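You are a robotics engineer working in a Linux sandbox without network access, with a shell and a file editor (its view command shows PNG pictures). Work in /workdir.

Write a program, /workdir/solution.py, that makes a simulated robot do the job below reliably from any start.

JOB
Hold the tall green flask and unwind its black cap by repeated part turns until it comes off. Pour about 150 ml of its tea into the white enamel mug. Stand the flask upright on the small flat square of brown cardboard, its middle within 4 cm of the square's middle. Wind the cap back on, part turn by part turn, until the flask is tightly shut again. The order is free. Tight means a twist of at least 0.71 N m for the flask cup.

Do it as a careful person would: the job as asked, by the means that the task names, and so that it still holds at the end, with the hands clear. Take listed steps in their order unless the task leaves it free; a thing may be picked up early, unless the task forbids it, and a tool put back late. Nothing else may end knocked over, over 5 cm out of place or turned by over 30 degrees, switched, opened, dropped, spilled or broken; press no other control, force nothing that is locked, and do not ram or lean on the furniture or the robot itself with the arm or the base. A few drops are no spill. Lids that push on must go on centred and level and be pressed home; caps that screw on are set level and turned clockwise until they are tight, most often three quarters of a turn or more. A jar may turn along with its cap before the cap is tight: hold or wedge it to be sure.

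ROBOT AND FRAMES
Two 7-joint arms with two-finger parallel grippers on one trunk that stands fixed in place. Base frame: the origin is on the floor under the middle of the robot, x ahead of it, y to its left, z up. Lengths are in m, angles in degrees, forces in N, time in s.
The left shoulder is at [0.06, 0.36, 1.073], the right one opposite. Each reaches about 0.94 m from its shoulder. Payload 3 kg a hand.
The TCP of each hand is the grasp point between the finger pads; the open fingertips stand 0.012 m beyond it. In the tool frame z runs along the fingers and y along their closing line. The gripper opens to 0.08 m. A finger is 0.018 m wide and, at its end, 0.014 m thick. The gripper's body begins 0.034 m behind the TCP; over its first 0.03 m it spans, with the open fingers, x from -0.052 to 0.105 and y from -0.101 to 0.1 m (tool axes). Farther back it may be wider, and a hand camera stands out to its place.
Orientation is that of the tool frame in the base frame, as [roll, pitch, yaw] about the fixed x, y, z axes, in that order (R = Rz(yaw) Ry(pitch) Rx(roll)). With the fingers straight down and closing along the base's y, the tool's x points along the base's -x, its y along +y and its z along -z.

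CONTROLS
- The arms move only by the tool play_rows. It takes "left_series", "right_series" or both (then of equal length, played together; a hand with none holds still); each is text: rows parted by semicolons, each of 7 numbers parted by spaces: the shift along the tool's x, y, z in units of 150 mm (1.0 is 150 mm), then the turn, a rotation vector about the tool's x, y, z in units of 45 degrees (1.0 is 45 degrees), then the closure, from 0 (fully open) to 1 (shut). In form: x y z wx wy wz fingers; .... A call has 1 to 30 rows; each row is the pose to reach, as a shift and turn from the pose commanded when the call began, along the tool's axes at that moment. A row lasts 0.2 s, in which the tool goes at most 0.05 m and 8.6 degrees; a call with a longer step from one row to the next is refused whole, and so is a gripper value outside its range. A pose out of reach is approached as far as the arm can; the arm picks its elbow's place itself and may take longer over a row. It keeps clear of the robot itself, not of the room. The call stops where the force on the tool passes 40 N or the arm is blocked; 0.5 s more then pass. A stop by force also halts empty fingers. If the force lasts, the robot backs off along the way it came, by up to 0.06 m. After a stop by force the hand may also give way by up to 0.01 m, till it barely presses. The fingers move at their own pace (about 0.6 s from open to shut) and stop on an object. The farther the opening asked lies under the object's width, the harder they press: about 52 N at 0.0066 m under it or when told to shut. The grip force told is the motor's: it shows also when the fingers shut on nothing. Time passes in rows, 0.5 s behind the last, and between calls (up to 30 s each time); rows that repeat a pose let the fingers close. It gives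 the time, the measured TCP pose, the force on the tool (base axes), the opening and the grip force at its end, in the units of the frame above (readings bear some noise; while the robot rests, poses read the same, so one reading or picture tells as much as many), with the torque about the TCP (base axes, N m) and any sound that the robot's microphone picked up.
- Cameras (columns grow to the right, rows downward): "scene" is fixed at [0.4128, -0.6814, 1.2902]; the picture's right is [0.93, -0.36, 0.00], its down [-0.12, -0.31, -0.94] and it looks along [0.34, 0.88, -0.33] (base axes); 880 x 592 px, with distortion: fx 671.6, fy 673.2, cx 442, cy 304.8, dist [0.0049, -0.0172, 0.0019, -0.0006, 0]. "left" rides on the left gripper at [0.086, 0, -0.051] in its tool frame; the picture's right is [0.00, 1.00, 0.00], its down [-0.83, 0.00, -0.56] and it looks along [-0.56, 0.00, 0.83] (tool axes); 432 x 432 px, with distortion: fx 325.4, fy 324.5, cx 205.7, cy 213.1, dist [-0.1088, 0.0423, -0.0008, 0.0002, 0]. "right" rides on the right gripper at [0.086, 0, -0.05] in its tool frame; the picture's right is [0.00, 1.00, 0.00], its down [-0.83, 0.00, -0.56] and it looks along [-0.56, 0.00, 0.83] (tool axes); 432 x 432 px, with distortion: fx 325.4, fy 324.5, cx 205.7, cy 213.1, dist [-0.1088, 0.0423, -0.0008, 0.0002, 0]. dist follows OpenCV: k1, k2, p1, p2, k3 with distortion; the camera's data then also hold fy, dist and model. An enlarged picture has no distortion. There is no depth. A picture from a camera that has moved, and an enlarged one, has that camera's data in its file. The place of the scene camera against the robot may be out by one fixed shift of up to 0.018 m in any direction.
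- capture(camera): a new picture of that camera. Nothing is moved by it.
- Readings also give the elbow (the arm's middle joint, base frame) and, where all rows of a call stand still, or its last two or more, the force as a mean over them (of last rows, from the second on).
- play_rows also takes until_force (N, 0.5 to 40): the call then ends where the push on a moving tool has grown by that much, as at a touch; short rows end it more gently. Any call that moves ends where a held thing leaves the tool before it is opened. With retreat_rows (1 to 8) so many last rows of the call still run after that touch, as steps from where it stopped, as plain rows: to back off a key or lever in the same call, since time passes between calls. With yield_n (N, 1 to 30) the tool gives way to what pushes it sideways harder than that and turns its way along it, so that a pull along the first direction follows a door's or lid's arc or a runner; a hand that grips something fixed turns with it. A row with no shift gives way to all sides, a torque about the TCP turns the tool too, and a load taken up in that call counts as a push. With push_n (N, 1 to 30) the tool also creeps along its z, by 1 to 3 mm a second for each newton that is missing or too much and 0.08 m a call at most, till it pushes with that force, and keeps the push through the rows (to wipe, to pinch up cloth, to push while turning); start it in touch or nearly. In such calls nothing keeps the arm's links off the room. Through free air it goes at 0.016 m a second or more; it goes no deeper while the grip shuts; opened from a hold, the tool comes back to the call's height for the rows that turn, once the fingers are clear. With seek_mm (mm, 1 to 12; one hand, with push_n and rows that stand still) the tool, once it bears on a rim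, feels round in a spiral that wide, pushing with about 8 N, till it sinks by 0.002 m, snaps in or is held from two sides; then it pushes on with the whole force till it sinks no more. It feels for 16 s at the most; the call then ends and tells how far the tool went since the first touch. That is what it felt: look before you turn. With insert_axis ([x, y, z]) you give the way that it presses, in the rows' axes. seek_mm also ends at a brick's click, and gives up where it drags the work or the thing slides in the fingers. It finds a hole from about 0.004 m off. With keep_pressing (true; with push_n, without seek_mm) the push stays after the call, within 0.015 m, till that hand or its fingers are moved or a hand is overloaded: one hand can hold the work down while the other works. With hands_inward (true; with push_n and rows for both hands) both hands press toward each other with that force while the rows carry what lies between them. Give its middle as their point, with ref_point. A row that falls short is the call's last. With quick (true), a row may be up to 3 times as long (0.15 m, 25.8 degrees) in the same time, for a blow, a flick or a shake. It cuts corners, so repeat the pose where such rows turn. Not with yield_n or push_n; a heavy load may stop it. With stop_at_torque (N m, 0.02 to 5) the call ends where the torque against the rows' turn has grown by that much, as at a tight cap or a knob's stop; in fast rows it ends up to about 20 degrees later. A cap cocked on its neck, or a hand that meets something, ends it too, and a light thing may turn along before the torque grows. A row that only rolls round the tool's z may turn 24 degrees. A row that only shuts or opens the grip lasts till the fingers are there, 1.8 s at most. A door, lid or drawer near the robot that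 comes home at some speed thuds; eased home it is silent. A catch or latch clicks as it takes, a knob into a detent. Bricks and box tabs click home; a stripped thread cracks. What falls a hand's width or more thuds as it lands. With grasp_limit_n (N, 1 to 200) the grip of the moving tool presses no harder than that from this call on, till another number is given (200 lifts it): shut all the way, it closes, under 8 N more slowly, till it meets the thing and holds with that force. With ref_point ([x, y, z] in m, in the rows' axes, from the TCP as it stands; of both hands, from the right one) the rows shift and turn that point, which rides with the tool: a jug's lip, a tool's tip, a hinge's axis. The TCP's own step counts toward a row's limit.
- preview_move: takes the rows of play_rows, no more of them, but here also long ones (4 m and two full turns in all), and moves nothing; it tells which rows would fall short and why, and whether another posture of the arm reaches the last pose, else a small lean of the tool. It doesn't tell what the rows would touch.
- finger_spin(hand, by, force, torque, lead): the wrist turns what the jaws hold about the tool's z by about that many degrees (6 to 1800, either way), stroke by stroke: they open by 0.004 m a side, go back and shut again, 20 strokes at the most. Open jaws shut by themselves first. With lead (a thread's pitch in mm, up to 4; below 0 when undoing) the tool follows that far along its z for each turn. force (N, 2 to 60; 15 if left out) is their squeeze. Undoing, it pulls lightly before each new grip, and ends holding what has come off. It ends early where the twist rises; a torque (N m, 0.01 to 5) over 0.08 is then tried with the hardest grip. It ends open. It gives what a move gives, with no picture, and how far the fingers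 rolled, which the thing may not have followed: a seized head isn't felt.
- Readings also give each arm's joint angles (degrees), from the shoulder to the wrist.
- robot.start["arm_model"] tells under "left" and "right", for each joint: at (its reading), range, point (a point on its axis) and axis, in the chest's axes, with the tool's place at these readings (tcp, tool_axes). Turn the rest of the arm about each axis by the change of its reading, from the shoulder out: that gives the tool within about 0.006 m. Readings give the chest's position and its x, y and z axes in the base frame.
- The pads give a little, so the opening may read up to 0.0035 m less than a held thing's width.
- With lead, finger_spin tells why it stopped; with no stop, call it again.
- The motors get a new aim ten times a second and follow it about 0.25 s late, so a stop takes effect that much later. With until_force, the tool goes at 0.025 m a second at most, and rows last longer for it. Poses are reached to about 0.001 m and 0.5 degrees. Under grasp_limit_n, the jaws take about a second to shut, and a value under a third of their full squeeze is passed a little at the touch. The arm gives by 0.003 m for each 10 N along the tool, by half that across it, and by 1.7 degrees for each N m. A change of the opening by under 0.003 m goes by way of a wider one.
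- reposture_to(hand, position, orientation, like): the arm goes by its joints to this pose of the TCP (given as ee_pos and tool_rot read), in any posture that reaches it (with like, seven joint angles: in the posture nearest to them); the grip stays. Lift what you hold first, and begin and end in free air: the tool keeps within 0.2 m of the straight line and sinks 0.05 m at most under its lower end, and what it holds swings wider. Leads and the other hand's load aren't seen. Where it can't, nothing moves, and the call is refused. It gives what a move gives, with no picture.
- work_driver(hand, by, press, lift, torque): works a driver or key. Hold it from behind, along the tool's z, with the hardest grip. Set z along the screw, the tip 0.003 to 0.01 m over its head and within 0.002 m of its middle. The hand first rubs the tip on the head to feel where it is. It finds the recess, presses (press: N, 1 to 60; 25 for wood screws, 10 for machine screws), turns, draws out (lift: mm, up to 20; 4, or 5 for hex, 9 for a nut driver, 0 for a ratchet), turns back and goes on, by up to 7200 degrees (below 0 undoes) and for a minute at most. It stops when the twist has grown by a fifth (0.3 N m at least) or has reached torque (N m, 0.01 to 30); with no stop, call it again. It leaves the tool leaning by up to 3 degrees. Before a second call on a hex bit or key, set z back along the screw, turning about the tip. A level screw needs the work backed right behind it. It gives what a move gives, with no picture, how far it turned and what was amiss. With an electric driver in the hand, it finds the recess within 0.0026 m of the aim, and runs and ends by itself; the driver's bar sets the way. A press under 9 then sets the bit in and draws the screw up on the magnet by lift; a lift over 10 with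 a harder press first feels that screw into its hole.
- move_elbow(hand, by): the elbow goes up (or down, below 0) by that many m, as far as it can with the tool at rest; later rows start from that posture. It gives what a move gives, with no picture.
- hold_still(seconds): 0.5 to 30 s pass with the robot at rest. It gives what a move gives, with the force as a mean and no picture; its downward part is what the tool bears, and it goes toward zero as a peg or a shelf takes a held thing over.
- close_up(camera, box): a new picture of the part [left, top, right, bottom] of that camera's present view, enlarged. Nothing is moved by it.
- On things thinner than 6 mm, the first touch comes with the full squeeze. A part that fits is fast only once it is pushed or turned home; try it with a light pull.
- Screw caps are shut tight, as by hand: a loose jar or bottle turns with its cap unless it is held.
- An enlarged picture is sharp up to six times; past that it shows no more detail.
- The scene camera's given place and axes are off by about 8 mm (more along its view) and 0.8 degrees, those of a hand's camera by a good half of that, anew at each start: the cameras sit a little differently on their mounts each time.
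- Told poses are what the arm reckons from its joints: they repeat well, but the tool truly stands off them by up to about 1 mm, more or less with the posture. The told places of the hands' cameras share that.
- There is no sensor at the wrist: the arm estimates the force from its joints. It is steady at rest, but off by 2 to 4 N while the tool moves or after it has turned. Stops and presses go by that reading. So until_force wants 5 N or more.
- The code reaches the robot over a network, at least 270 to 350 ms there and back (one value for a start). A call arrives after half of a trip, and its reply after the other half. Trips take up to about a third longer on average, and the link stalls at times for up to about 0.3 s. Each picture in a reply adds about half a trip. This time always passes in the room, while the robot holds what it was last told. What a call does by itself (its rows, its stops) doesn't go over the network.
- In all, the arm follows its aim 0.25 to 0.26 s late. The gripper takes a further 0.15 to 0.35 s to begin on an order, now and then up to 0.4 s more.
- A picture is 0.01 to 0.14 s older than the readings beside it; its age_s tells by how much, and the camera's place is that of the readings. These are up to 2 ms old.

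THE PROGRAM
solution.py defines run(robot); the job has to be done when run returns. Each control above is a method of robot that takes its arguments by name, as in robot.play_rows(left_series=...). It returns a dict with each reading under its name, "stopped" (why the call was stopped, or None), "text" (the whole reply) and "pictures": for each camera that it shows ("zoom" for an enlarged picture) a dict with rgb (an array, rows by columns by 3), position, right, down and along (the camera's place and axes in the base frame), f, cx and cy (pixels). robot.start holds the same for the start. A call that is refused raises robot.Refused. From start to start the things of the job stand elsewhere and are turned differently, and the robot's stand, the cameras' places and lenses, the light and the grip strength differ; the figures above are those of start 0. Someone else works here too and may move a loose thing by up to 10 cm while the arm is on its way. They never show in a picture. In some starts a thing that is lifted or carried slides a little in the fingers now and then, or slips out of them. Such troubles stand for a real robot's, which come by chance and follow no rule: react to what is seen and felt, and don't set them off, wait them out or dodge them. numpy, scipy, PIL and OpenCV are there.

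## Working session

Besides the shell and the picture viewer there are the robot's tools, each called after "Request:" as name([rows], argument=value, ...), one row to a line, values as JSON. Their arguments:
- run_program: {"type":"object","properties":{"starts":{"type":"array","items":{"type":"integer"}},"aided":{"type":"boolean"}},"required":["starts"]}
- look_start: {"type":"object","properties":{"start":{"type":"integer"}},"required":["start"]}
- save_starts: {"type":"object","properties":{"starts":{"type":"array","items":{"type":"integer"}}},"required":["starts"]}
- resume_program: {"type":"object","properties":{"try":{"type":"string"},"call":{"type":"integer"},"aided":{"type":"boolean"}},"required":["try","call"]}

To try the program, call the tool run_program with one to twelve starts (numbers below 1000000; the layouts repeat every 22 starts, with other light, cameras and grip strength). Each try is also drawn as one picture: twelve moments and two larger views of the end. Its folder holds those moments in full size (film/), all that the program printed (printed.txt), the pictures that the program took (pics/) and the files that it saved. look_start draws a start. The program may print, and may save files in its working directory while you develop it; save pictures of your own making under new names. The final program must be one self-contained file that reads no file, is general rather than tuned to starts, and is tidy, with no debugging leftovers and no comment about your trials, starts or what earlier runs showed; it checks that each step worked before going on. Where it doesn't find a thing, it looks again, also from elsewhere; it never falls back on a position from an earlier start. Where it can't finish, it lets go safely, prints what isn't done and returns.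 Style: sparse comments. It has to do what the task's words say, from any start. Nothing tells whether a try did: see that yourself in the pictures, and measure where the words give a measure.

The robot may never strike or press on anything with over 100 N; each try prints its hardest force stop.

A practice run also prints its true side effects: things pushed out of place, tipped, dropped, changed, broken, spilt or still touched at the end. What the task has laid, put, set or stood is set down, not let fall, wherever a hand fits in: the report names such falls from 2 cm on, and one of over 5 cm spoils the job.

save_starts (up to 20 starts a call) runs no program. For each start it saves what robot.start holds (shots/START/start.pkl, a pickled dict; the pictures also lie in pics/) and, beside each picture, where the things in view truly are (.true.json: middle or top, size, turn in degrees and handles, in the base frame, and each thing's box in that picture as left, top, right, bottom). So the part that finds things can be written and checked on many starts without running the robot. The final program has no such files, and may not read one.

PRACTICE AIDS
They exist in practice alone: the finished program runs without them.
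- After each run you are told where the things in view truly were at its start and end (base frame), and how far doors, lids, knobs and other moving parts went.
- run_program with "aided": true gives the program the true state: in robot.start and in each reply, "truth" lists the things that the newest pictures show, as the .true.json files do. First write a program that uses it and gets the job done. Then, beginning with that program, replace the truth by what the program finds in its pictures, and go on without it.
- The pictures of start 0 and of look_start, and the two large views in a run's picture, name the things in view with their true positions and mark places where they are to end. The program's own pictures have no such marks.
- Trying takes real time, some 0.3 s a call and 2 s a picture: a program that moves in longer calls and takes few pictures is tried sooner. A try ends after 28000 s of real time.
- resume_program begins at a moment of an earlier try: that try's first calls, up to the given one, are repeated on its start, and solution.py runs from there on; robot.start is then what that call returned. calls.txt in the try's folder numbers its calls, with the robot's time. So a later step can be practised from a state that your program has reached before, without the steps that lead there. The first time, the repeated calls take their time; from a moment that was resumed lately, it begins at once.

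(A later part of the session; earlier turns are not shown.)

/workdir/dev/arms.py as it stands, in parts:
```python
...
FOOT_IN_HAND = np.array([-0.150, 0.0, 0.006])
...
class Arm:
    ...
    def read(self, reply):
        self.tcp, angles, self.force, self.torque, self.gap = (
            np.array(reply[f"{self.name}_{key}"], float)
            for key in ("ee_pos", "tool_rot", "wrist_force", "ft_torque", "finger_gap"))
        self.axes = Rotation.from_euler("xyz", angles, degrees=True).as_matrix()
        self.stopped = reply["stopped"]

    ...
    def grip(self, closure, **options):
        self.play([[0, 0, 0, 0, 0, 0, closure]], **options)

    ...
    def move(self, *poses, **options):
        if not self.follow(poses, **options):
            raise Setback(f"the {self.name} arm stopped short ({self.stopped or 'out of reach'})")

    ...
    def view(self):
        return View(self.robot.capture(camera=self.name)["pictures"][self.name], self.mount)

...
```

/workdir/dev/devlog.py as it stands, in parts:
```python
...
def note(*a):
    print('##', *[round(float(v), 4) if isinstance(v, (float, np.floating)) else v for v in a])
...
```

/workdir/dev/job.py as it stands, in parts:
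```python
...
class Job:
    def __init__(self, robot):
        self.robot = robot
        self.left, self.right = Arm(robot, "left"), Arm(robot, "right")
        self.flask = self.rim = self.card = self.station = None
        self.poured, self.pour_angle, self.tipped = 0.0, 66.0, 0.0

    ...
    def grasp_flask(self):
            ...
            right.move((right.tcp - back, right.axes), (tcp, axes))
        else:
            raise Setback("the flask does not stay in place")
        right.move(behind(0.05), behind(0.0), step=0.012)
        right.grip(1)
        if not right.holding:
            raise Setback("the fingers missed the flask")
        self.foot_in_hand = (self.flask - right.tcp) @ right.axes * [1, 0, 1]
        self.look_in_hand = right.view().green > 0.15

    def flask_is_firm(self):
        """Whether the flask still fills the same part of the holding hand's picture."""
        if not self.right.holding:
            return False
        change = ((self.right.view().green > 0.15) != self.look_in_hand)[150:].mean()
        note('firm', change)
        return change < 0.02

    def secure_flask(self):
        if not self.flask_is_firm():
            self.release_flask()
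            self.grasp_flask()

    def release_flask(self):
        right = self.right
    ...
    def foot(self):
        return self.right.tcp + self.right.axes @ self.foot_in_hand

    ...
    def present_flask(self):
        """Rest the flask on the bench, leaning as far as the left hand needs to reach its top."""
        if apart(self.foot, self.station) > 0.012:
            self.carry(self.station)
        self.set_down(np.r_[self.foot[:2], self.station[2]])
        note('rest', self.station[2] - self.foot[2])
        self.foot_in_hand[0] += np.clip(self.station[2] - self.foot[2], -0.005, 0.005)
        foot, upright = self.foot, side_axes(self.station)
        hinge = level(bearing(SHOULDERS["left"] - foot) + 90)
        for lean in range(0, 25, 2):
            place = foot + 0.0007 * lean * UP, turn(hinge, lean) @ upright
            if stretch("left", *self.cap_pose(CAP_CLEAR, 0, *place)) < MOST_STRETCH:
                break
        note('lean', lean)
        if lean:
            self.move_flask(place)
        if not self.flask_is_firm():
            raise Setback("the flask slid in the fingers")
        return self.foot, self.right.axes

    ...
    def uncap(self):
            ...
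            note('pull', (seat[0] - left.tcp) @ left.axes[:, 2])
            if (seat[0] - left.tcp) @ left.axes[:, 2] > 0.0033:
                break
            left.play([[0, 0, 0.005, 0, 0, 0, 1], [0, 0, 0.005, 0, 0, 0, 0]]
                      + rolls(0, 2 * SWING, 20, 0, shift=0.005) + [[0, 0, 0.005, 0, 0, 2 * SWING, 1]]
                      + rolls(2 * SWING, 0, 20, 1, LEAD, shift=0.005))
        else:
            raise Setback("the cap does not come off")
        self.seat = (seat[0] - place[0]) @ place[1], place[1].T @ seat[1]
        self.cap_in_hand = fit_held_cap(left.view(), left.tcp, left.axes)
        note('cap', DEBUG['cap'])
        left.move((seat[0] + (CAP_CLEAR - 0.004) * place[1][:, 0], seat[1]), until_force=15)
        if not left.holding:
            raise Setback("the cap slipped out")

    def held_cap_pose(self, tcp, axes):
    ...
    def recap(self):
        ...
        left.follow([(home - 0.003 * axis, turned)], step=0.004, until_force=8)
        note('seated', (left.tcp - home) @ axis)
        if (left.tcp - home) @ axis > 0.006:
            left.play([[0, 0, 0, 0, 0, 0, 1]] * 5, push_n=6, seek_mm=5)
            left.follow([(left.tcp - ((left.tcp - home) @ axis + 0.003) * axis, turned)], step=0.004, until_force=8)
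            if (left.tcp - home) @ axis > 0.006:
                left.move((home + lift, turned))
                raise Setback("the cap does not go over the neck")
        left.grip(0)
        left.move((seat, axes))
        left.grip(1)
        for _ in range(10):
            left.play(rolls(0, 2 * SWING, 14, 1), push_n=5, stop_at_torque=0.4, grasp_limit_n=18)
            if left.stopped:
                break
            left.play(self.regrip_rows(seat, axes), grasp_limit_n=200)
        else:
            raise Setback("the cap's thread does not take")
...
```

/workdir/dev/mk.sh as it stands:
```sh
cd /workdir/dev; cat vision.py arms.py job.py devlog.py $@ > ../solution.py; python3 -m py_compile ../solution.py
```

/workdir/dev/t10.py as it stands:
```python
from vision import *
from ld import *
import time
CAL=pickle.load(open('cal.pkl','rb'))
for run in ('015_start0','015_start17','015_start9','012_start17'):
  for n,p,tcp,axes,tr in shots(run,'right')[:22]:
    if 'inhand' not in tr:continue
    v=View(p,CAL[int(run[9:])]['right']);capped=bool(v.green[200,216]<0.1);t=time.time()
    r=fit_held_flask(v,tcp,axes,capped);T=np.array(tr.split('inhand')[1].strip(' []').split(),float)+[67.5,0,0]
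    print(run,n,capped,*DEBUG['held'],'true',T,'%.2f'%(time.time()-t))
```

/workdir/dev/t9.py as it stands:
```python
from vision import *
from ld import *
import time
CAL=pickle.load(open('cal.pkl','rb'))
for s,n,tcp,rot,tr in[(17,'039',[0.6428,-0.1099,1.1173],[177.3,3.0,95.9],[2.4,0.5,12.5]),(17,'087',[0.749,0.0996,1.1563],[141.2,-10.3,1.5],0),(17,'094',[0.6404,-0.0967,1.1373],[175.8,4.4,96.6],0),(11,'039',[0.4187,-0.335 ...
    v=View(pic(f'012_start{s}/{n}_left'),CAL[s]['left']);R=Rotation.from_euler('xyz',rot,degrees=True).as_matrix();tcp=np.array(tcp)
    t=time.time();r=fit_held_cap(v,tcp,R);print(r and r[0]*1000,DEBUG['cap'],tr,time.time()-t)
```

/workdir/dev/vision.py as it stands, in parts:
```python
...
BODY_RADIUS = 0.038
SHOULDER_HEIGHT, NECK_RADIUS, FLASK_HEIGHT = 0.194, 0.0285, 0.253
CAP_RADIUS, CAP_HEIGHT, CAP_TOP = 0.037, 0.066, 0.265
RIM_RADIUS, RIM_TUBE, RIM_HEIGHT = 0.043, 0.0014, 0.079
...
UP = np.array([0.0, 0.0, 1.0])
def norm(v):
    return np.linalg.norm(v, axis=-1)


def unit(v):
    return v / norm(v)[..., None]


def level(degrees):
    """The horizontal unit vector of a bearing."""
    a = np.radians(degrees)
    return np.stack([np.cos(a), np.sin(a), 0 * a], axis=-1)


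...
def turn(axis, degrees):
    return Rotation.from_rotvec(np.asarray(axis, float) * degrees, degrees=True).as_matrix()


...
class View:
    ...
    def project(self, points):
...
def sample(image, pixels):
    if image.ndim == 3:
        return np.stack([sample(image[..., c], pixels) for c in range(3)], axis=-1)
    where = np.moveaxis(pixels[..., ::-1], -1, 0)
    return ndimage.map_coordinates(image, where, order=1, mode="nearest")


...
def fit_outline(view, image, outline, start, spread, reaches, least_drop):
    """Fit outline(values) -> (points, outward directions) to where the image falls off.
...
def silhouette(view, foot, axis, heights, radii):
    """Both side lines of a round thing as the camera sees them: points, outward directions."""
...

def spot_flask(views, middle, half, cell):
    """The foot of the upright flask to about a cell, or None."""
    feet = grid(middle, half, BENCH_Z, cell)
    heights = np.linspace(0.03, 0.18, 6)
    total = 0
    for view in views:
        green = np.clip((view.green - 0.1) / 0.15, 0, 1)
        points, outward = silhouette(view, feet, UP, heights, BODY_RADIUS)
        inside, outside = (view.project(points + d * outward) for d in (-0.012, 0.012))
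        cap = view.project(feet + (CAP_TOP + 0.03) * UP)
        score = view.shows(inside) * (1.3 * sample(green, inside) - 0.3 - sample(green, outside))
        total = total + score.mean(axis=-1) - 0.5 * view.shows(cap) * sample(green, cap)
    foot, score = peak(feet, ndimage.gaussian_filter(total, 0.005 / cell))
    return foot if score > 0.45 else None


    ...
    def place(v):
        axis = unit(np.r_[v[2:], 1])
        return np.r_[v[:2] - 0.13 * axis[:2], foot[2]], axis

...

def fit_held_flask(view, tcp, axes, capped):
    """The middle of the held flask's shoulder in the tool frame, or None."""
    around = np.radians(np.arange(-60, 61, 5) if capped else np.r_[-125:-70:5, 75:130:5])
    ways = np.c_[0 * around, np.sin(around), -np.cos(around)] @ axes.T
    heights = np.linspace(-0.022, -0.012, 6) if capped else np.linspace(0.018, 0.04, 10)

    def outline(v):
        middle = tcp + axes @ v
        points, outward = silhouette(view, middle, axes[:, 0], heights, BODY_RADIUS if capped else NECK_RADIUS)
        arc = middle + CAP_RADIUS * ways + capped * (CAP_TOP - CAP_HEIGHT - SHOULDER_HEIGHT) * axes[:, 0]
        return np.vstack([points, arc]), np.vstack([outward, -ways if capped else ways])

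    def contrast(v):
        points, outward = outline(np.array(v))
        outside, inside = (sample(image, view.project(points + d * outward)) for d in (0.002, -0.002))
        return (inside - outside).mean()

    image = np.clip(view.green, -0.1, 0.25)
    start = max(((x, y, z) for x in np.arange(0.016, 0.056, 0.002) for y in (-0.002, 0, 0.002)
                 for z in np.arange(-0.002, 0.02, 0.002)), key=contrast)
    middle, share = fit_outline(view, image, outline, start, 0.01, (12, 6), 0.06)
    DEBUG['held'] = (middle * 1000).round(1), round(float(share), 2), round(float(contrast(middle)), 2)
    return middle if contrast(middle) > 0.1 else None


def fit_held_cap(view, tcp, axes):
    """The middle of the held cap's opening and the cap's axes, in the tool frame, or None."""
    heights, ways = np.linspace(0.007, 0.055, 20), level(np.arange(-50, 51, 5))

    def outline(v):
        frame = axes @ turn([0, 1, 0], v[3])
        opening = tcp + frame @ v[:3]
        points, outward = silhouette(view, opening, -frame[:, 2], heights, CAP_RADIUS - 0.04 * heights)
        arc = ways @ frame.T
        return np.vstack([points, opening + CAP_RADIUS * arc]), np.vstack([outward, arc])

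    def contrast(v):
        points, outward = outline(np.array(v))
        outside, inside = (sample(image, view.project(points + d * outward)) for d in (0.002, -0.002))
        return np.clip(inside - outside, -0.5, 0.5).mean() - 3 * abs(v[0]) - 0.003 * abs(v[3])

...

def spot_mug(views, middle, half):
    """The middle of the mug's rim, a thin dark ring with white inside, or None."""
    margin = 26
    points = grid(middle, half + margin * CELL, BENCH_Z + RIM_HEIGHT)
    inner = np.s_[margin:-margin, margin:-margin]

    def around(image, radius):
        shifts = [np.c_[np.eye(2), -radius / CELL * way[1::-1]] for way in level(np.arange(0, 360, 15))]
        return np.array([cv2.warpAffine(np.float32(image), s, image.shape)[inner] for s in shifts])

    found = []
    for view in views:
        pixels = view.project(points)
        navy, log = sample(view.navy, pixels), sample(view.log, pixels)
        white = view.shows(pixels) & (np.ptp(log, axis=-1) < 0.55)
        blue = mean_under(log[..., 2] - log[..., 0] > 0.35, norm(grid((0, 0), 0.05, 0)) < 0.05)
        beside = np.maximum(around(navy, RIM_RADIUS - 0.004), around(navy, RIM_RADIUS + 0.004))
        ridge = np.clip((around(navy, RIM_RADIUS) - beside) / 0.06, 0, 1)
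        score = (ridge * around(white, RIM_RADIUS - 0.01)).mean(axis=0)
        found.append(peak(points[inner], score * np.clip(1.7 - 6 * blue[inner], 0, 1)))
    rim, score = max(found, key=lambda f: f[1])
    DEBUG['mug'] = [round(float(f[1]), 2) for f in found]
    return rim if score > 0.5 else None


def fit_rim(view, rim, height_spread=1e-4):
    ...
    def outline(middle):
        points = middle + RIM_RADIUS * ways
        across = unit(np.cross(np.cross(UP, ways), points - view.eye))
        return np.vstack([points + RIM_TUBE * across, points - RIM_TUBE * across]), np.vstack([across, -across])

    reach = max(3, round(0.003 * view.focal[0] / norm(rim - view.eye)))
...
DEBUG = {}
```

View /workdir/pics/b.png

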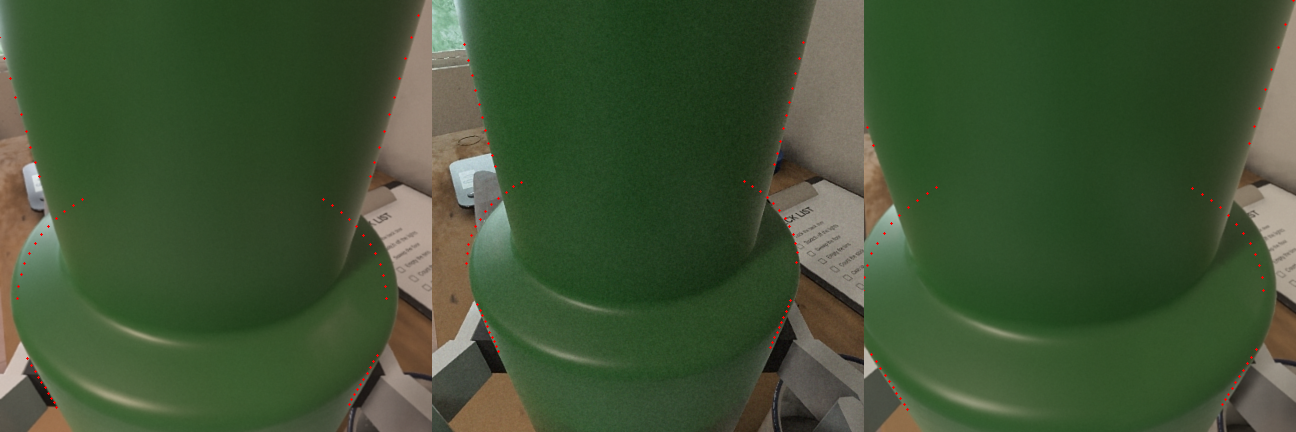

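```bash
cd /workdir/dev; python3 - <<'P'
s=open('vision.py').read()
s=s.replace('''def spot_flask(''','''def ring(view, middle, axis, radius, ways):
    """Points of a circle in these directions from its middle, and outward directions as seen."""
    points = middle + radius * ways
    across = unit(np.cross(np.cross(axis, ways), points - view.eye))
    return points, across * np.sign((across * ways).sum(axis=1, keepdims=True))


def joined(*outlines):
    return [np.vstack(part) for part in zip(*outlines)]


def contrast(view, image, points, outward):
    outside, inside = (sample(image, view.project(points + d * outward)) for d in (0.0015, -0.0015))
    return np.clip(inside - outside, -0.4, 0.4).mean()


def spot_flask(''')
a,b=s.index('def fit_held_flask'),s.index('def spot_mug')
s=s[:a]+'''def fit_held_flask(view, tcp, axes, capped):
    """The middle of the held flask's shoulder in the tool frame, or None."""
    axis = axes[:, 0]
    ways = level(np.arange(-45, 46, 3) if capped else np.r_[-100:-55:3, 58:101:3]) @ -axes[:, ::-1].T

    def outline(v):
        middle = tcp + axes @ v
        body = silhouette(view, middle, axis, np.linspace(-0.018, -0.009, 4), BODY_RADIUS)
        if capped:
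            points, outward = ring(view, middle + 0.006 * axis, axis, CAP_RADIUS, ways)
            return joined(body, (points, -outward))
        return joined(body, ring(view, middle, axis, BODY_RADIUS - 0.0005, ways),
                      silhouette(view, middle, axis, np.linspace(0.02, 0.04, 8), NECK_RADIUS))

    image = np.minimum(cv2.GaussianBlur(view.green, (0, 0), 1.2), 0.3)
    start = max(((x, y, z) for x in np.arange(0.012, 0.054, 0.002) for y in (-0.0015, 0, 0.0015)
                 for z in np.arange(-0.002, 0.018, 0.002)), key=lambda v: contrast(view, image, *outline(v)))
    middle, share = fit_outline(view, image, outline, start, 0.01, (12, 8, 5), 0.04)
    DEBUG['held'] = (middle * 1000).round(1), round(float(share), 2), round(float(contrast(view, image, *outline(middle))), 2)
    return middle if share > 0.4 else None


def fit_held_cap(view, tcp, axes):
    """The middle of the held cap's opening and the cap's axes, in the tool frame, or None."""
    heights, ways = np.linspace(0.007, 0.055, 20), level(np.arange(-50, 51, 5))

    def outline(v):
        frame = axes @ turn([0, 1, 0], v[3])
        opening = tcp + frame @ v[:3]
        return joined(silhouette(view, opening, -frame[:, 2], heights, CAP_RADIUS - 0.04 * heights),
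                      ring(view, opening, frame[:, 2], CAP_RADIUS, ways @ frame.T))

    image = -view.log[..., 1]
    start = max(((x, 0, z, tilt) for x in np.arange(-0.009, 0.01, 0.003)
                 for z in np.arange(0.03, 0.068, 0.003) for tilt in range(-24, 25, 6)),
                key=lambda v: contrast(view, image, *outline(v)) - 3 * abs(v[0]) - 0.003 * abs(v[3]))
    values, share = fit_outline(view, image, outline, start, [0.003, 0.003, 0.01, 1.5], (10, 5, 3), 0.2)
    DEBUG['cap'] = (values * [1e3, 1e3, 1e3, 1]).round(1), share
    frame = turn([0, 1, 0], values[3])
    return (frame @ values[:3], frame) if share > 0.5 else None


'''+s[b:]
s=s.replace('''        points = middle + RIM_RADIUS * ways
        across = unit(np.cross(np.cross(UP, ways), points - view.eye))
        return np.vstack([points + RIM_TUBE * across, points - RIM_TUBE * across]), np.vstack([across, -across])
''','''        points, outward = ring(view, middle, UP, RIM_RADIUS, ways)
        return joined((points + RIM_TUBE * outward, outward), (points - RIM_TUBE * outward, -outward))
''')
s=s.replace("0.194, 0.0285, 0.253","0.193, 0.0275, 0.253")
open('vision.py','w').write(s)
P
sed -i 's/67.5/66.5/' t10.py; python3 t10.py | cut -c10-; python3 t9.py
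```

```text
0 014_right True [44.6  0.4  4.3] 0.72 0.26 true [42.5 -0.3  5. ] 0.17
0 016_right True [44.7  0.9  4.3] 0.77 0.27 true [42.6  0.7  4.5] 0.17
0 018_right True [44.2  0.7  4.2] 0.74 0.27 true [43.   0.   5.1] 0.17
0 022_right True [44.8  0.4  4.5] 0.82 0.26 true [42.5  0.5  4.8] 0.17
0 046_right False [42.4  0.1  4.4] 0.94 0.34 true [42.5  0.   4.6] 0.24
0 058_right False [46.1  0.8  6.8] 0.77 0.33 true [46.   0.3  5.8] 0.25
0 063_right False [45.5  0.7  6.4] 0.79 0.32 true [45.9  0.8  6.1] 0.23
0 067_right False [45.4  0.4  6. ] 0.88 0.3 true [46.5 -0.3  5.7] 0.24
0 069_right False [45.8  0.6  6. ] 0.77 0.32 true [46.5  0.3  6.4] 0.23
0 073_right False [45.8  0.6  6.5] 0.73 0.32 true [46.4  0.2  6.4] 0.23
0 077_right False [45.6 -0.1  6.6] 0.9 0.3 true [46.4 -0.3  5.5] 0.23
0 079_right False [45.5  0.2  6.6] 0.81 0.32 true [46.3  0.3  5.9] 0.23
0 083_right False [45.5  0.6  6.5] 0.79 0.32 true [45.9  0.2  6.1] 0.22
0 086_right False [45.4  1.1  6. ] 0.85 0.29 true [46.9 -0.4  5.9] 0.23
0 089_right False [46.2  0.6  7. ] 0.81 0.33 true [46.2  0.3  6.3] 0.24
0 092_right False [45.9  1.   6.1] 0.77 0.32 true [46.5  0.4  6.4] 0.25
17 015_right True [45.3  0.5  4.8] 0.87 0.3 true [43.9  0.6  6. ] 0.17
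17 039_right False [43.8  0.3  5.7] 0.89 0.32 true [43.7  0.6  5.8] 0.21
17 051_right False [42.6  0.7  4.4] 0.76 0.33 true [42.2  0.4  5. ] 0.21
17 056_right False [42.4  0.6  3.8] 0.7 0.31 true [43.2  0.4  4.9] 0.21
17 060_right False [42.8 -0.1  4.4] 0.76 0.32 true [42.9  0.4  5.3] 0.23
17 062_right False [43.2  0.4  4.4] 0.87 0.31 true [43.  -0.2  5.2] 0.23
17 067_right False [42.5  0.9  4.5] 0.7 0.31 true [42.5  0.4  5.6] 0.24
17 071_right False [41.8  1.7  4.4] 0.69 0.32 true [42.5  0.2  4.8] 0.23
17 073_right False [41.8  0.4  4.8] 0.87 0.32 true [41.3  0.   5.8] 0.24
17 077_right False [41.9  0.1  4.9] 0.85 0.31 true [42.  -0.4  5.6] 0.22
17 080_right False [40.1  0.7  5.2] 0.78 0.33 true [41.1  0.1  6.2] 0.22
17 083_right False [42.4 -0.3  4.8] 0.85 0.31 true [42.1  0.   5.8] 0.22
17 086_right False [41.7  0.   5.1] 0.83 0.31 true [42.1  0.1  5. ] 0.23
17 090_right False [41.7 -0.   4.8] 0.78 0.32 true [42.2 -0.3  5.8] 0.23
9 019_right True [44.2  0.4  5.6] 0.81 0.23 true [42.8  0.3  6.3] 0.18
9 021_right True [44.1  0.8  5.3] 0.81 0.24 true [42.6  0.   6.9] 0.18
9 024_right True [43.8  0.9  5.4] 0.81 0.23 true [42.2 -0.3  6.7] 0.18
9 048_right False [41.9  0.7 10.3] 0.75 0.33 true [42.   0.4 10.9] 0.24
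9 053_right False [34.   1.5 -2. ] 0.0 0.02 true [42.   0.4 10.9] 0.19
9 055_right False [34.  0. -2.] 0.0 0.02 true [42.   0.4 10.9] 0.19
9 059_right False [46.2 -0.2  4.9] 0.76 0.21 true [42.   0.4 10.9] 0.24
9 064_right False [44.1  0.   5.7] 0.57 0.22 true [44.  -0.5  5. ] 0.24
9 065_right False [43.7 -0.3  5.1] 0.75 0.23 true [44.  -0.5  5. ] 0.24
9 080_right False [43.7  0.1  4.9] 0.87 0.22 true [44.6  0.7  5.3] 0.23
9 084_right False [43.8 -0.3  4.9] 0.95 0.23 true [44.7 -0.6  5.1] 0.22
9 087_right False [44.8 -0.4  5.6] 0.72 0.22 true [44.4  0.4  5.5] 0.22
9 090_right False [44.1 -0.3  5.1] 0.85 0.22 true [44.5  0.3  5.6] 0.22
9 094_right False [44.   0.1  5. ] 0.88 0.23 true [44.7  0.1  5.4] 0.21
17 012_right True [44.4  1.1  9.2] 0.85 0.32 true [42.3 -0.2  9.7] 0.17
17 038_right False [42.   0.7  9.3] 0.59 0.31 true [42.4  0.   9.9] 0.22
17 046_right False [25.6  0.7  4.6] 0.76 0.28 true [25.9 -0.6  0. ] 0.21
17 092_right False [25.6  0.7  2.4] 0.72 0.32 true [25.4  0.1  7.4] 0.22
[ 3.26 -0.41 45.47] (array([ 4.5, -0.4, 45.4, -1.6]), np.float64(0.8032786885245902)) [2.4, 0.5, 12.5] 0.23861479759216309
[ 3.31 -1.78 47.08] (array([ 2.2, -1.8, 47.1,  1.3]), np.float64(0.7377049180327869)) 0 0.2667672634124756
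[ 3.64 -0.85 45.36] (array([ 4. , -0.8, 45.3, -0.5]), np.float64(0.7704918032786885)) 0 0.23730969429016113
[ 2.03 -1.13 47.35] (array([ 0.1, -1.1, 47.4,  2.3]), np.float64(0.7540983606557377)) [0.5, 0, 13.6] 0.23264050483703613
[ 1.35 -1.25 45.97] (array([ 1.7, -1.2, 46. , -0.4]), np.float64(0.7213114754098361)) [2.1, 0, 13.3] 0.23271799087524414
```

```bash
cd /workdir/dev; sed -i 's/middle + 0.006 \* axis, axis, CAP_RADIUS/middle + 0.0075 * axis, axis, CAP_RADIUS/' vision.py; python3 - <<'P'
s=open('job.py').read()
a,b=s.index('        self.look_in_hand ='),s.index('    def secure_flask')
s=s[:a]+'''
    def flask_is_firm(self):
        """Measure where the flask sits in the hand; tells whether that is still a good grip."""
        right = self.right
        if not right.holding:
            return False
        shoulder = fit_held_flask(right.view(), right.tcp, right.axes, self.capped)
        note('held', *DEBUG['held'])
        if shoulder is None:
            return False
        self.foot_in_hand = shoulder - [SHOULDER_HEIGHT, 0, 0]
        return norm(self.foot_in_hand - FOOT_IN_HAND) < 0.007

'''+s[b:]
s=s.replace("        self.poured, self.pour_angle","        self.capped = True\n        self.poured, self.pour_angle")
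s=s.replace('''        note('rest', self.station[2] - self.foot[2])
        self.foot_in_hand[0] += np.clip(self.station[2] - self.foot[2], -0.005, 0.005)
''','''        note('rest', self.station[2] - self.foot[2])
''')
s=s.replace('''        self.seat = (seat[0] - place[0]) @ place[1], place[1].T @ seat[1]
        self.cap_in_hand''','''        self.capped = False
        self.cap_in_hand''')
s=s.replace('''until_force=15)
        if not left.holding:''','''until_force=15)
        self.flask_is_firm()
        self.seat = (seat[0] - self.foot) @ self.right.axes, self.right.axes.T @ seat[1]
        if not left.holding:''')
s=s.replace('''        left.grip(0)
        left.move((seat, axes))''','''        self.capped = True
        left.grip(0)
        left.move((seat, axes))''')
open('job.py','w').write(s)
P
sh mk.sh
```

```text
(no output)
```

Request:
run_program(starts=[6,17,11,4], aided=true)

```text
start 6: the program ran to its end; ended at 152 s after 101 calls; force stops 0; side effects: flask is still touched; flask/cap is still touched; picture: runs/016_start6/film.png
truly, at the start (base frame, m): vacuum flask middle [0.9, -0.005, 0.926], turned 133.0 degrees; enamel mug middle [0.863, -0.135, 0.841], turned 0.0 degrees; cardboard scrap middle [0.771, -0.019, 0.802], turned 145.0 degrees
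truly, at the end (base frame, m): vacuum flask middle [0.749, -0.013, 0.934], turned 138.0 degrees; enamel mug middle [0.863, -0.135, 0.841], turned 0.0 degrees; cardboard scrap middle [0.771, -0.019, 0.802], turned 145.0 degrees; flask cup middle [0.735, -0.004, 1.04], turned 17.0 degrees; open plastic bag middle [0.827, 0.167, 0.824]; grey tongue panel middle [0.749, -0.24, 0.801], its own corners [[0.82, -0.266, 0.801], [0.82, -0.214, 0.801], [0.691, -0.206, 0.801], [0.691, -0.274, 0.801]], 100% lying open; lot card middle [0.91, -0.2, 0.8], turned -90.0 degrees; rubber stamp middle [1.03, -0.245, 0.839], turned -90.0 degrees; marker pen middle [1.05, 0.2, 0.809], turned 80.0 degrees; clipboard middle [1.12, -0.04, 0.809], turned 0.0 degrees; kitchen scale middle [0.81, 0.38, 0.809], turned -90.0 degrees
truly, parts that move: middle top drawer slides from 0 (shut) to 330 (open) mm: 0 at the start, 0 to 0 on the way, 0 at the end; right top drawer slides from 0 (shut) to 330 (open) mm: 0 at the start, 0 to 0 on the way, 0 at the end; kitchen scale tare button slides from 0 (shut) to 2 (open) mm: -0 at the start, -0 to -0 on the way, -0 at the end

start 17: the program ran to its end; ended at 157 s after 93 calls; force stops 0; side effects: flask is still touched; flask/cap is still touched; picture: runs/016_start17/film.png
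truly, at the start (base frame, m): vacuum flask middle [0.661, -0.12, 0.926], turned 168.0 degrees; enamel mug middle [0.813, -0.135, 0.841], turned 0.0 degrees; cardboard scrap middle [0.87, 0.007, 0.802], turned 171.0 degrees; flask cup middle [0.661, -0.12, 1.032], turned 168.0 degrees
truly, at the end (base frame, m): vacuum flask middle [0.653, -0.115, 0.928], turned 163.0 degrees; enamel mug middle [0.813, -0.135, 0.841], turned 0.0 degrees; cardboard scrap middle [0.87, 0.007, 0.802], turned 171.0 degrees; flask cup middle [0.647, -0.112, 1.036], turned 49.0 degrees; grey tongue panel middle [0.699, -0.24, 0.801], its own corners [[0.77, -0.266, 0.801], [0.77, -0.214, 0.801], [0.641, -0.206, 0.801], [0.641, -0.274, 0.801]], 100% lying open; grey tongue panel middle [0.7, -0.335, 0.801], its own corners [[0.772, -0.354, 0.801], [0.767, -0.302, 0.801], [0.638, -0.308, 0.801], [0.645, -0.375, 0.801]], 100% lying open; lot card middle [0.86, -0.2, 0.8], turned -90.0 degrees; open plastic bag middle [0.777, 0.167, 0.824]; grey tongue panel middle [0.7, -0.43, 0.801], its own corners [[0.774, -0.441, 0.801], [0.763, -0.39, 0.801], [0.635, -0.41, 0.801], [0.649, -0.475, 0.801]], 100% lying open; middle top drawer middle [0.784, 0.04, 0.664], slid to 0.0 (shut 0.0, open 0.33); rubber stamp middle [0.98, -0.245, 0.839], turned -90.0 degrees; ink pad middle [0.96, -0.36, 0.808], turned 0.0 degrees
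truly, parts that move: right top drawer slides from 0 (shut) to 330 (open) mm: 0 at the start, 0 to 0 on the way, 0 at the end; middle top drawer slides from 0 (shut) to 330 (open) mm: 0 at the start, 0 to 0 on the way, 0 at the end; kitchen scale tare button slides from 0 (shut) to 2 (open) mm: -0 at the start, -0 to -0 on the way, -0 at the end

start 11: the program ran to its end; ended at 157 s after 103 calls; force stops 0; side effects: flask is still touched; flask/cap is still touched; picture: runs/016_start11/film.png
truly, at the start (base frame, m): vacuum flask middle [0.557, -0.5, 0.926], turned 99.0 degrees; enamel mug middle [0.48, -0.599, 0.841], turned -45.0 degrees; cardboard scrap middle [0.448, -0.393, 0.802], turned 156.0 degrees; flask cup middle [0.557, -0.5, 1.032], turned 99.0 degrees
truly, at the end (base frame, m): vacuum flask middle [0.435, -0.371, 0.935], turned 136.0 degrees; enamel mug middle [0.48, -0.599, 0.841], turned -45.0 degrees; cardboard scrap middle [0.449, -0.393, 0.802], turned 155.0 degrees; flask cup middle [0.425, -0.352, 1.04], turned 17.0 degrees; open plastic bag middle [0.667, -0.36, 0.824]; grey tongue panel middle [0.325, -0.593, 0.801], its own corners [[0.357, -0.662, 0.801], [0.393, -0.625, 0.801], [0.307, -0.528, 0.801], [0.26, -0.576, 0.801]], 100% lying open; middle top drawer middle [0.583, -0.455, 0.664], slid to 0.0 (shut 0.0, open 0.33); lot card middle [0.467, -0.679, 0.8], turned -135.0 degrees; kitchen scale middle [0.806, -0.198, 0.809], turned -135.0 degrees
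truly, parts that move: middle top drawer slides from 0 (shut) to 330 (open) mm: 0 at the start, 0 to 0 on the way, 0 at the end; kitchen scale tare button slides from 0 (shut) to 2 (open) mm: -0 at the start, -0 to -0 on the way, -0 at the end; right top drawer slides from 0 (shut) to 330 (open) mm: 0 at the start, 0 to 0 on the way, 0 at the end

start 4: the program ran to its end; ended at 158 s after 99 calls; force stops 0; side effects: flask is still touched; flask/cap is still touched; picture: runs/016_start4/film.png
truly, at the start (base frame, m): vacuum flask middle [0.775, -0.006, 0.926], turned -35.0 degrees; enamel mug middle [0.763, -0.135, 0.841], turned 0.0 degrees; cardboard scrap middle [0.596, -0.115, 0.802], turned 151.0 degrees; flask cup middle [0.775, -0.006, 1.032], turned -36.0 degrees; open plastic bag middle [0.727, 0.167, 0.824]
truly, at the end (base frame, m): vacuum flask middle [0.596, -0.119, 0.93], turned -37.0 degrees; enamel mug middle [0.763, -0.135, 0.841], turned 0.0 degrees; cardboard scrap middle [0.596, -0.115, 0.802], turned 151.0 degrees; flask cup middle [0.597, -0.12, 1.038], turned -78.0 degrees; grey tongue panel middle [0.649, -0.24, 0.801], its own corners [[0.72, -0.266, 0.801], [0.72, -0.214, 0.801], [0.591, -0.206, 0.801], [0.591, -0.274, 0.801]], 100% lying open; grey tongue panel middle [0.65, -0.335, 0.801], its own corners [[0.722, -0.354, 0.801], [0.717, -0.302, 0.801], [0.588, -0.308, 0.801], [0.595, -0.375, 0.801]], 100% lying open; lot card middle [0.81, -0.2, 0.8], turned -90.0 degrees; open plastic bag middle [0.727, 0.167, 0.824]; grey tongue panel middle [0.65, -0.43, 0.801], its own corners [[0.724, -0.441, 0.801], [0.713, -0.39, 0.801], [0.585, -0.41, 0.801], [0.599, -0.475, 0.801]], 100% lying open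; middle top drawer middle [0.734, 0.04, 0.664], slid to 0.0 (shut 0.0, open 0.33); rubber stamp middle [0.93, -0.245, 0.839], turned -90.0 degrees; right top drawer middle [0.735, -0.38, 0.664], slid to 0.0 (shut 0.0, open 0.33); ink pad middle [0.91, -0.36, 0.808], turned 0.0 degrees
truly, parts that move: middle top drawer slides from 0 (shut) to 330 (open) mm: 0 at the start, 0 to 0 on the way, 0 at the end; right top drawer slides from 0 (shut) to 330 (open) mm: 0 at the start, 0 to 0 on the way, 0 at the end; kitchen scale tare button slides from 0 (shut) to 2 (open) mm: -0 at the start, -0 to -0 on the way, -0 at the end
```

```bash
cd /workdir; cat > dev/br.sh <<'P'
# brief log
for r in "$@"; do echo "== $r"; grep -E '^##|SETB|STOPP|TEXT|REFUS|Error|^[A-Z]' /workdir/runs/$r/printed.txt | grep -v -E 'TEXT stopped in|as was asked|## refresh|## flask [01]' | sed -E 's/np.float64\(([0-9.-]{1,4})[0-9]*\)/\1/g; s/array//g; s/  +/ /g; s/^## //' | cut -c1-${W:-110} | tr '\n' '|' | sed 's/|STEP/\nSTEP/g'; echo; done
P
sh dev/br.sh 016_start6 016_start17 016_start11 016_start4
```

```text
== 016_start6
STEP survey None None None
STEP uncap [ 0.91 -0.01 0.8 ] [ 0.838 -0.136 0.879] [ 0.764 -0.022 0.804]|flask 2 (([ 0.9016, -0.0044, 0.8 ]), ([-0., 0., 1.])) (([-0.5, -0.2]), 0.93)|held [42.3 0. 5. ] 0.92 0.31|held [41.6 -0.1 5.9] 0.9 0.31|rest -0.0014|lean 8|held [41.8 0.2 7. ] 0.92 0.32|pull 0.0025|pull 0.0023|pull 0.0017|pull 0.0025|pull 0.005|cap (([-0.2, -0.6, 39.4, 3.4]), 0.70)|held [41.8 0.4 6.2] 0.74 0.3
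STEP pour [ 0.9016 -0.0044 0.8 ] [ 0.852 -0.134 0.879] [ 0.764 -0.022 0.804]|held [41.8 0.4 6.3] 0.74 0.3|mug [ 0.85 -0.1333 0.8799] [0.96]|held [40.3 -0.2 6.2] 0.85 0.29|tea 0.0 0.0 (0.009, 0.0, 51) 0.9|held [40.5 -0.7 6. ] 0.74 0.29|tea 66.0 0.0 (0.009, 0.0, 51) 0.7333|tea 68.0 0.0 (0.009, 0.0, 32) 0.675|tea 70.0 0.0 (0.009, 0.0, 26) 0.65|tea 72.0 0.0 (0.009, 0.0, 24) 0.65|tea 74.0 0.0 (0.009, 0.0, 23) 0.6333|tea 76.0 0.0 (0.009, 0.0, 23) 0.6333|tea 78.0 0.0 (0.009, 0.0, 23) 0.625|tea 80.0 0.0 (0.009, 0.0, 23) 0.6333|tea 82.0 0.0 (0.052, 0.0, 41) 0.625|tea 84.0 7.3525 (0.074, 0.37, 31) 0.6167|tea 85.6569 22.0575 (0.071, 0.48, 31) 0.55|tea 86.9706 85.7792 (0.058, 0.52, 21) 0.6167|tea 0 107.8367 (0.0535, 0.33, 41) 0.8667|The mug holds about 108 ml.|SETBACK too little tea is in the mug|held [40.6 -0.5 6.1] 0.81 0.29|mug [ 0.8501 -0.1328 0.8805] [0.92]|held [40.8 -0.4 6.3] 0.87 0.28|tea 0 107.8367 (0.0535, 0.32, 41) 0.9083|held [40. -0.2 6.5] 0.8 0.24|tea 85.6569 115.1892 (0.052, 0.78, 21) 0.5667|tea 86.2421 120.0909 (0.051, 0.77, 20) 0.5667|tea 86.8109 129.8943 (0.049, 0.8, 18) 0.5583|tea 86.8895 137.2468 (0.0475, 0.79, 19) 0.5583|tea 87.0798 144.5993 (0.046, 0.79, 18) 0.5667|tea 0 149.5009 (0.045, 0.35, 43) 0.9|The mug holds about 150 ml.
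STEP recap [ 0.9016 -0.0044 0.8 ] [ 0.8501 -0.1328 0.8805] [ 0.764 -0.022 0.804]|held [40.5 0.2 6.3] 0.81 0.29|held [41.3 -0. 5.9] 0.87 0.31|rest -0.0006|lean 8|held [40.9 0. 6.4] 0.87 0.31|cap (([-0.7, -0.1, 39.7, 3.4]), 0.72)|cap (([ 2.9, 0. , 36.7, -2.7]), 0.57)|seated -0.0002|101 play_rows REFUSED row 2 steps farther than a row can; nothing moved|Traceback (most recent call last):|Refused: row 2 steps farther than a row can; nothing moved|
== 016_start17
STEP survey None None None
STEP uncap [ 0.67 -0.13 0.8 ] [ 0.794 -0.138 0.879] [0.864 0.002 0.804]|flask 2 (([ 0.6613, -0.1195, 0.8 ]), ([ 0., -0., 1.])) (([ 0.3, -0.5]), 1.0)|rest 0.0001|lean 4|held [43.3 1.5 5.4] 0.82 0.3|pull 0.0016|pull 0.0012|pull 0.002|pull 0.002|pull 0.0046|cap (([-0.8, -0.1, 41.8, 0.9]), 0.70)|held [43.1 0.5 6.4] 0.57 0.33
STEP pour [ 0.6613 -0.1195 0.8 ] [ 0.794 -0.138 0.879] [0.864 0.002 0.804]|held [42.6 0.8 5.5] 0.57 0.32|mug [ 0.8 -0.1328 0.8778] [0.96]|held [41.9 0.6 5.5] 0.54 0.31|tea 0.0 0.0 (0.0665, 0.02, 33) 0.9417|held [42.2 1.6 4.9] 0.67 0.32|tea 66.0 0.0 (0.067, 0.0, 33) 0.825|tea 68.0 0.0 (0.009, 0.0, 32) 0.7167|tea 70.0 0.0 (0.067, 0.0, 33) 0.6833|tea 72.0 0.0 (0.009, 0.0, 25) 0.675|tea 74.0 0.0 (0.0675, 0.0, 33) 0.675|tea 76.0 0.0 (0.0685, 0.0, 33) 0.675|tea 78.0 0.0 (0.0655, 0.0, 35) 0.6583|tea 80.0 0.0 (0.0665, 0.0, 33) 0.6583|tea 82.0 0.0 (0.05, 0.01, 41) 0.6417|tea 84.0 4.9017 (0.076, 0.19, 29) 0.6417|tea 85.7713 26.9592 (0.07, 0.47, 33) 0.625|tea 86.7419 66.1725 (0.062, 0.51, 37) 0.625|tea 86.9119 93.1317 (0.0565, 0.63, 33) 0.625|tea 87.1703 115.1892 (0.052, 0.74, 21) 0.625|tea 87.0693 127.4434 (0.0495, 0.72, 19) 0.6417|tea 87.0989 132.3451 (0.0485, 0.74, 19) 0.6417|tea 87.4035 139.6976 (0.047, 0.8, 20) 0.625|tea 87.5937 147.0501 (0.0455, 0.8, 19) 0.625|tea 0 154.4026 (0.044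, 0.38, 45) 0.9417|The mug holds about 154 ml.
STEP recap [ 0.6613 -0.1195 0.8 ] [ 0.8 -0.1328 0.8778] [0.864 0.002 0.804]|held [41.6 0.9 6.5] 0.81 0.31|held [42.3 -0. 6.5] 0.91 0.32|rest -0.0006|lean 4|held [41.7 0.3 6.9] 0.85 0.33|cap (([ 0.3, -1.9, 45.3, 0.6]), 0.65)|cap (([ 2. , -1.2, 40.7, -0.1]), 0.68)|seated 0.0535| TEXT the left tool went since the first touch: [0.0002, -0.0011, 0.0]|93 play_rows REFUSED row 2 steps farther than a row can; nothing moved|Traceback (most recent call last):|Refused: row 2 steps farther than a row can; nothing moved|
== 016_start11
STEP survey None None None
STEP uncap [ 0.56 -0.5 0.8 ] [ 0.47 -0.588 0.879] [ 0.448 -0.394 0.804]|flask 2 (([ 0.5574, -0.5005, 0.8 ]), ([ 0., -0., 1.])) (([ 0.6, -0.2]), 0.97)|held [44. 0. 5.7] 0.82 0.25|held [43.3 -0.1 5.6] 0.85 0.28|rest -0.0001|lean 12|held [43.2 0.1 5.5] 0.87 0.26|pull 0.0018|pull 0.0017|pull 0.0012|pull 0.0016|pull 0.0046|cap (([-1.2, -0.7, 39.4, 2. ]), 0.65)|held [42.7 -0.1 5.8] 0.81 0.33
STEP pour [ 0.5574 -0.5005 0.8 ] [ 0.47 -0.588 0.879] [ 0.448 -0.394 0.804]|held [42.7 -0.1 5.8] 0.78 0.33|mug [ 0.4696 -0.5861 0.8787] [0.94]|held [38.1 -0.1 6.3] 0.67 0.33|tea 0.0 0.0 (0.009, 0.0, 51) 0.875|held [38.2 -0.8 6.3] 0.65 0.3|tea 66.0 0.0 (0.0685, 0.0, 33) 0.8333|tea 68.0 0.0 (0.069, 0.0, 33) 0.7167|tea 70.0 0.0 (0.009, 0.0, 28) 0.6583|tea 72.0 0.0 (0.009, 0.0, 25) 0.6167|tea 74.0 0.0 (0.009, 0.0, 25) 0.6417|tea 76.0 0.0 (0.009, 0.0, 24) 0.6167|tea 78.0 0.0 (0.009, 0.0, 24) 0.6333|tea 80.0 0.0 (0.009, 0.0, 25) 0.6167|tea 82.0 0.0 (0.0505, 0.03, 30) 0.575|tea 84.0 19.6067 (0.0715, 0.35, 31) 0.5917|tea 85.085 34.3117 (0.0685, 0.51, 33) 0.6|tea 86.3988 61.2709 (0.063, 0.51, 35) 0.6167|tea 87.1407 105.3859 (0.054, 0.55, 21) 0.5917|tea 0 127.4434 (0.0495, 0.38, 43) 0.9083|The mug holds about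 127 ml.|SETBACK too little tea is in the mug|held [38.4 -0.6 6.1] 0.78 0.33|mug [ 0.4696 -0.5863 0.8785] [0.86]|held [38.5 -0.4 5.9] 0.76 0.33|tea 0 127.4434 (0.0495, 0.37, 43) 0.8667|held [38.4 -0.9 7.1] 0.63 0.27|tea 86.3988 142.1484 (0.0465, 0.73, 19) 0.575|tea 0 147.0501 (0.0455, 0.39, 43) 0.8417|The mug holds about 147 ml.
STEP recap [ 0.5574 -0.5005 0.8 ] [ 0.4696 -0.5863 0.8785] [ 0.448 -0.394 0.804]|held [33.5 -0.5 6.3] 0.83 0.33|flask 2 (([ 0.3947, -0.5008, 0.8 ]), ([0., 0., 1.])) (([1. , 0.7]), 0.95)|held [43.5 -0.5 5.8] 0.74 0.33|rest 0.0001|lean 12|held [43.8 -0.2 5.3] 0.81 0.34|cap (([ 1.2, -0.6, 34.6, -2.7]), 0.70)|cap (([-2.1, -0.8, 38.3, 3.2]), 0.65)|seated -0.002|103 play_rows REFUSED row 2 steps farther than a row can; nothing moved|Traceback (most recent call last):|Refused: row 2 steps farther than a row can; nothing moved|
== 016_start4
STEP survey None None None
STEP uncap [ 0.78 -0.02 0.8 ] [ 0.752 -0.144 0.879] [ 0.596 -0.12 0.804]|flask 2 (([ 0.7746, -0.0047, 0.8 ]), ([ 0., -0., 1.])) (([ 1.1, -0.8]), 0.97)|held [44. 1.5 3.8] 0.85 0.27|held [43.9 1.1 3.5] 0.85 0.25|held [44.1 1.7 3.9] 0.87 0.27|rest -0.0004|lean 0|held [43.8 1.6 3.8] 0.87 0.27|pull 0.0011|pull 0.0013|pull 0.0012|pull 0.0013|pull 0.0032|pull 0.0041|cap (([ 3.1, 0.7, 35.2, -5.6]), 0.59)|held [44.6 0.3 5.3] 0.5 0.32
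STEP pour [ 0.7746 -0.0047 0.8 ] [ 0.742 -0.13 0.879] [ 0.596 -0.12 0.804]|held [43.3 0.4 4. ] 0.46 0.31|mug [ 0.7485 -0.1331 0.8775] [0.96]|held [42.2 0.6 4. ] 0.48 0.3|tea 0.0 0.0 (0.009, 0.0, 51) 0.925|held [42.8 0.9 4. ] 0.57 0.28|tea 66.0 0.0 (0.009, 0.0, 51) 0.8917|tea 68.0 0.0 (0.009, 0.0, 36) 0.7083|tea 70.0 0.0 (0.009, 0.0, 26) 0.6917|tea 72.0 0.0 (0.009, 0.0, 25) 0.6667|tea 74.0 0.0 (0.009, 0.0, 25) 0.6583|tea 76.0 0.0 (0.009, 0.0, 24) 0.6667|tea 78.0 0.0 (0.009, 0.0, 24) 0.65|tea 80.0 0.0 (0.009, 0.0, 24) 0.65|tea 82.0 0.0 (0.0445, 0.02, 34) 0.6417|tea 84.0 4.9017 (0.0755, 0.26, 29) 0.625|tea 85.7713 36.7625 (0.068, 0.55, 33) 0.6333|tea 86.2844 73.525 (0.0605, 0.5, 37) 0.6167|tea 86.5688 102.9351 (0.0545, 0.69, 34) 0.625|tea 86.4514 122.5417 (0.0505, 0.77, 22) 0.6333|tea 86.2687 129.8943 (0.049, 0.76, 20) 0.6333|tea 86.4617 129.8943 (0.049, 0.63, 21) 0.6333|tea 86.9979 137.2468 (0.0475, 0.73, 24) 0.625|tea 87.1881 147.0501 (0.0455, 0.67, 19) 0.625|tea 0 159.3043 (0.043, 0.39, 45) 0.8917|The mug holds about 159 ml.
STEP recap [ 0.7746 -0.0047 0.8 ] [ 0.7485 -0.1331 0.8775] [ 0.596 -0.12 0.804]|held [42.9 1.2 3.6] 0.52 0.3|held [42.2 0.3 3.4] 0.54 0.31|rest 0.0016|lean 0|held [45.3 1.6 5.4] 0.59 0.29|cap (([-1.3, 0.2, 40.5, 1.4]), 0.59)|cap (([ 2.9, 0.9, 33.3, -5. ]), 0.62)|seated 0.0494| STOPPED stopped in row 5 (left hand): it sank and bears again, or is held from two sides; the commanded pose | TEXT the left tool went since the first touch: [-0.0004, 0.0025, -0.0496] | stopped in row 5 (left hand): it |99 play_rows REFUSED row 2 steps farther than a row can; nothing moved|Traceback (most recent call last):|Refused: row 2 steps farther than a row can; nothing moved|
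```

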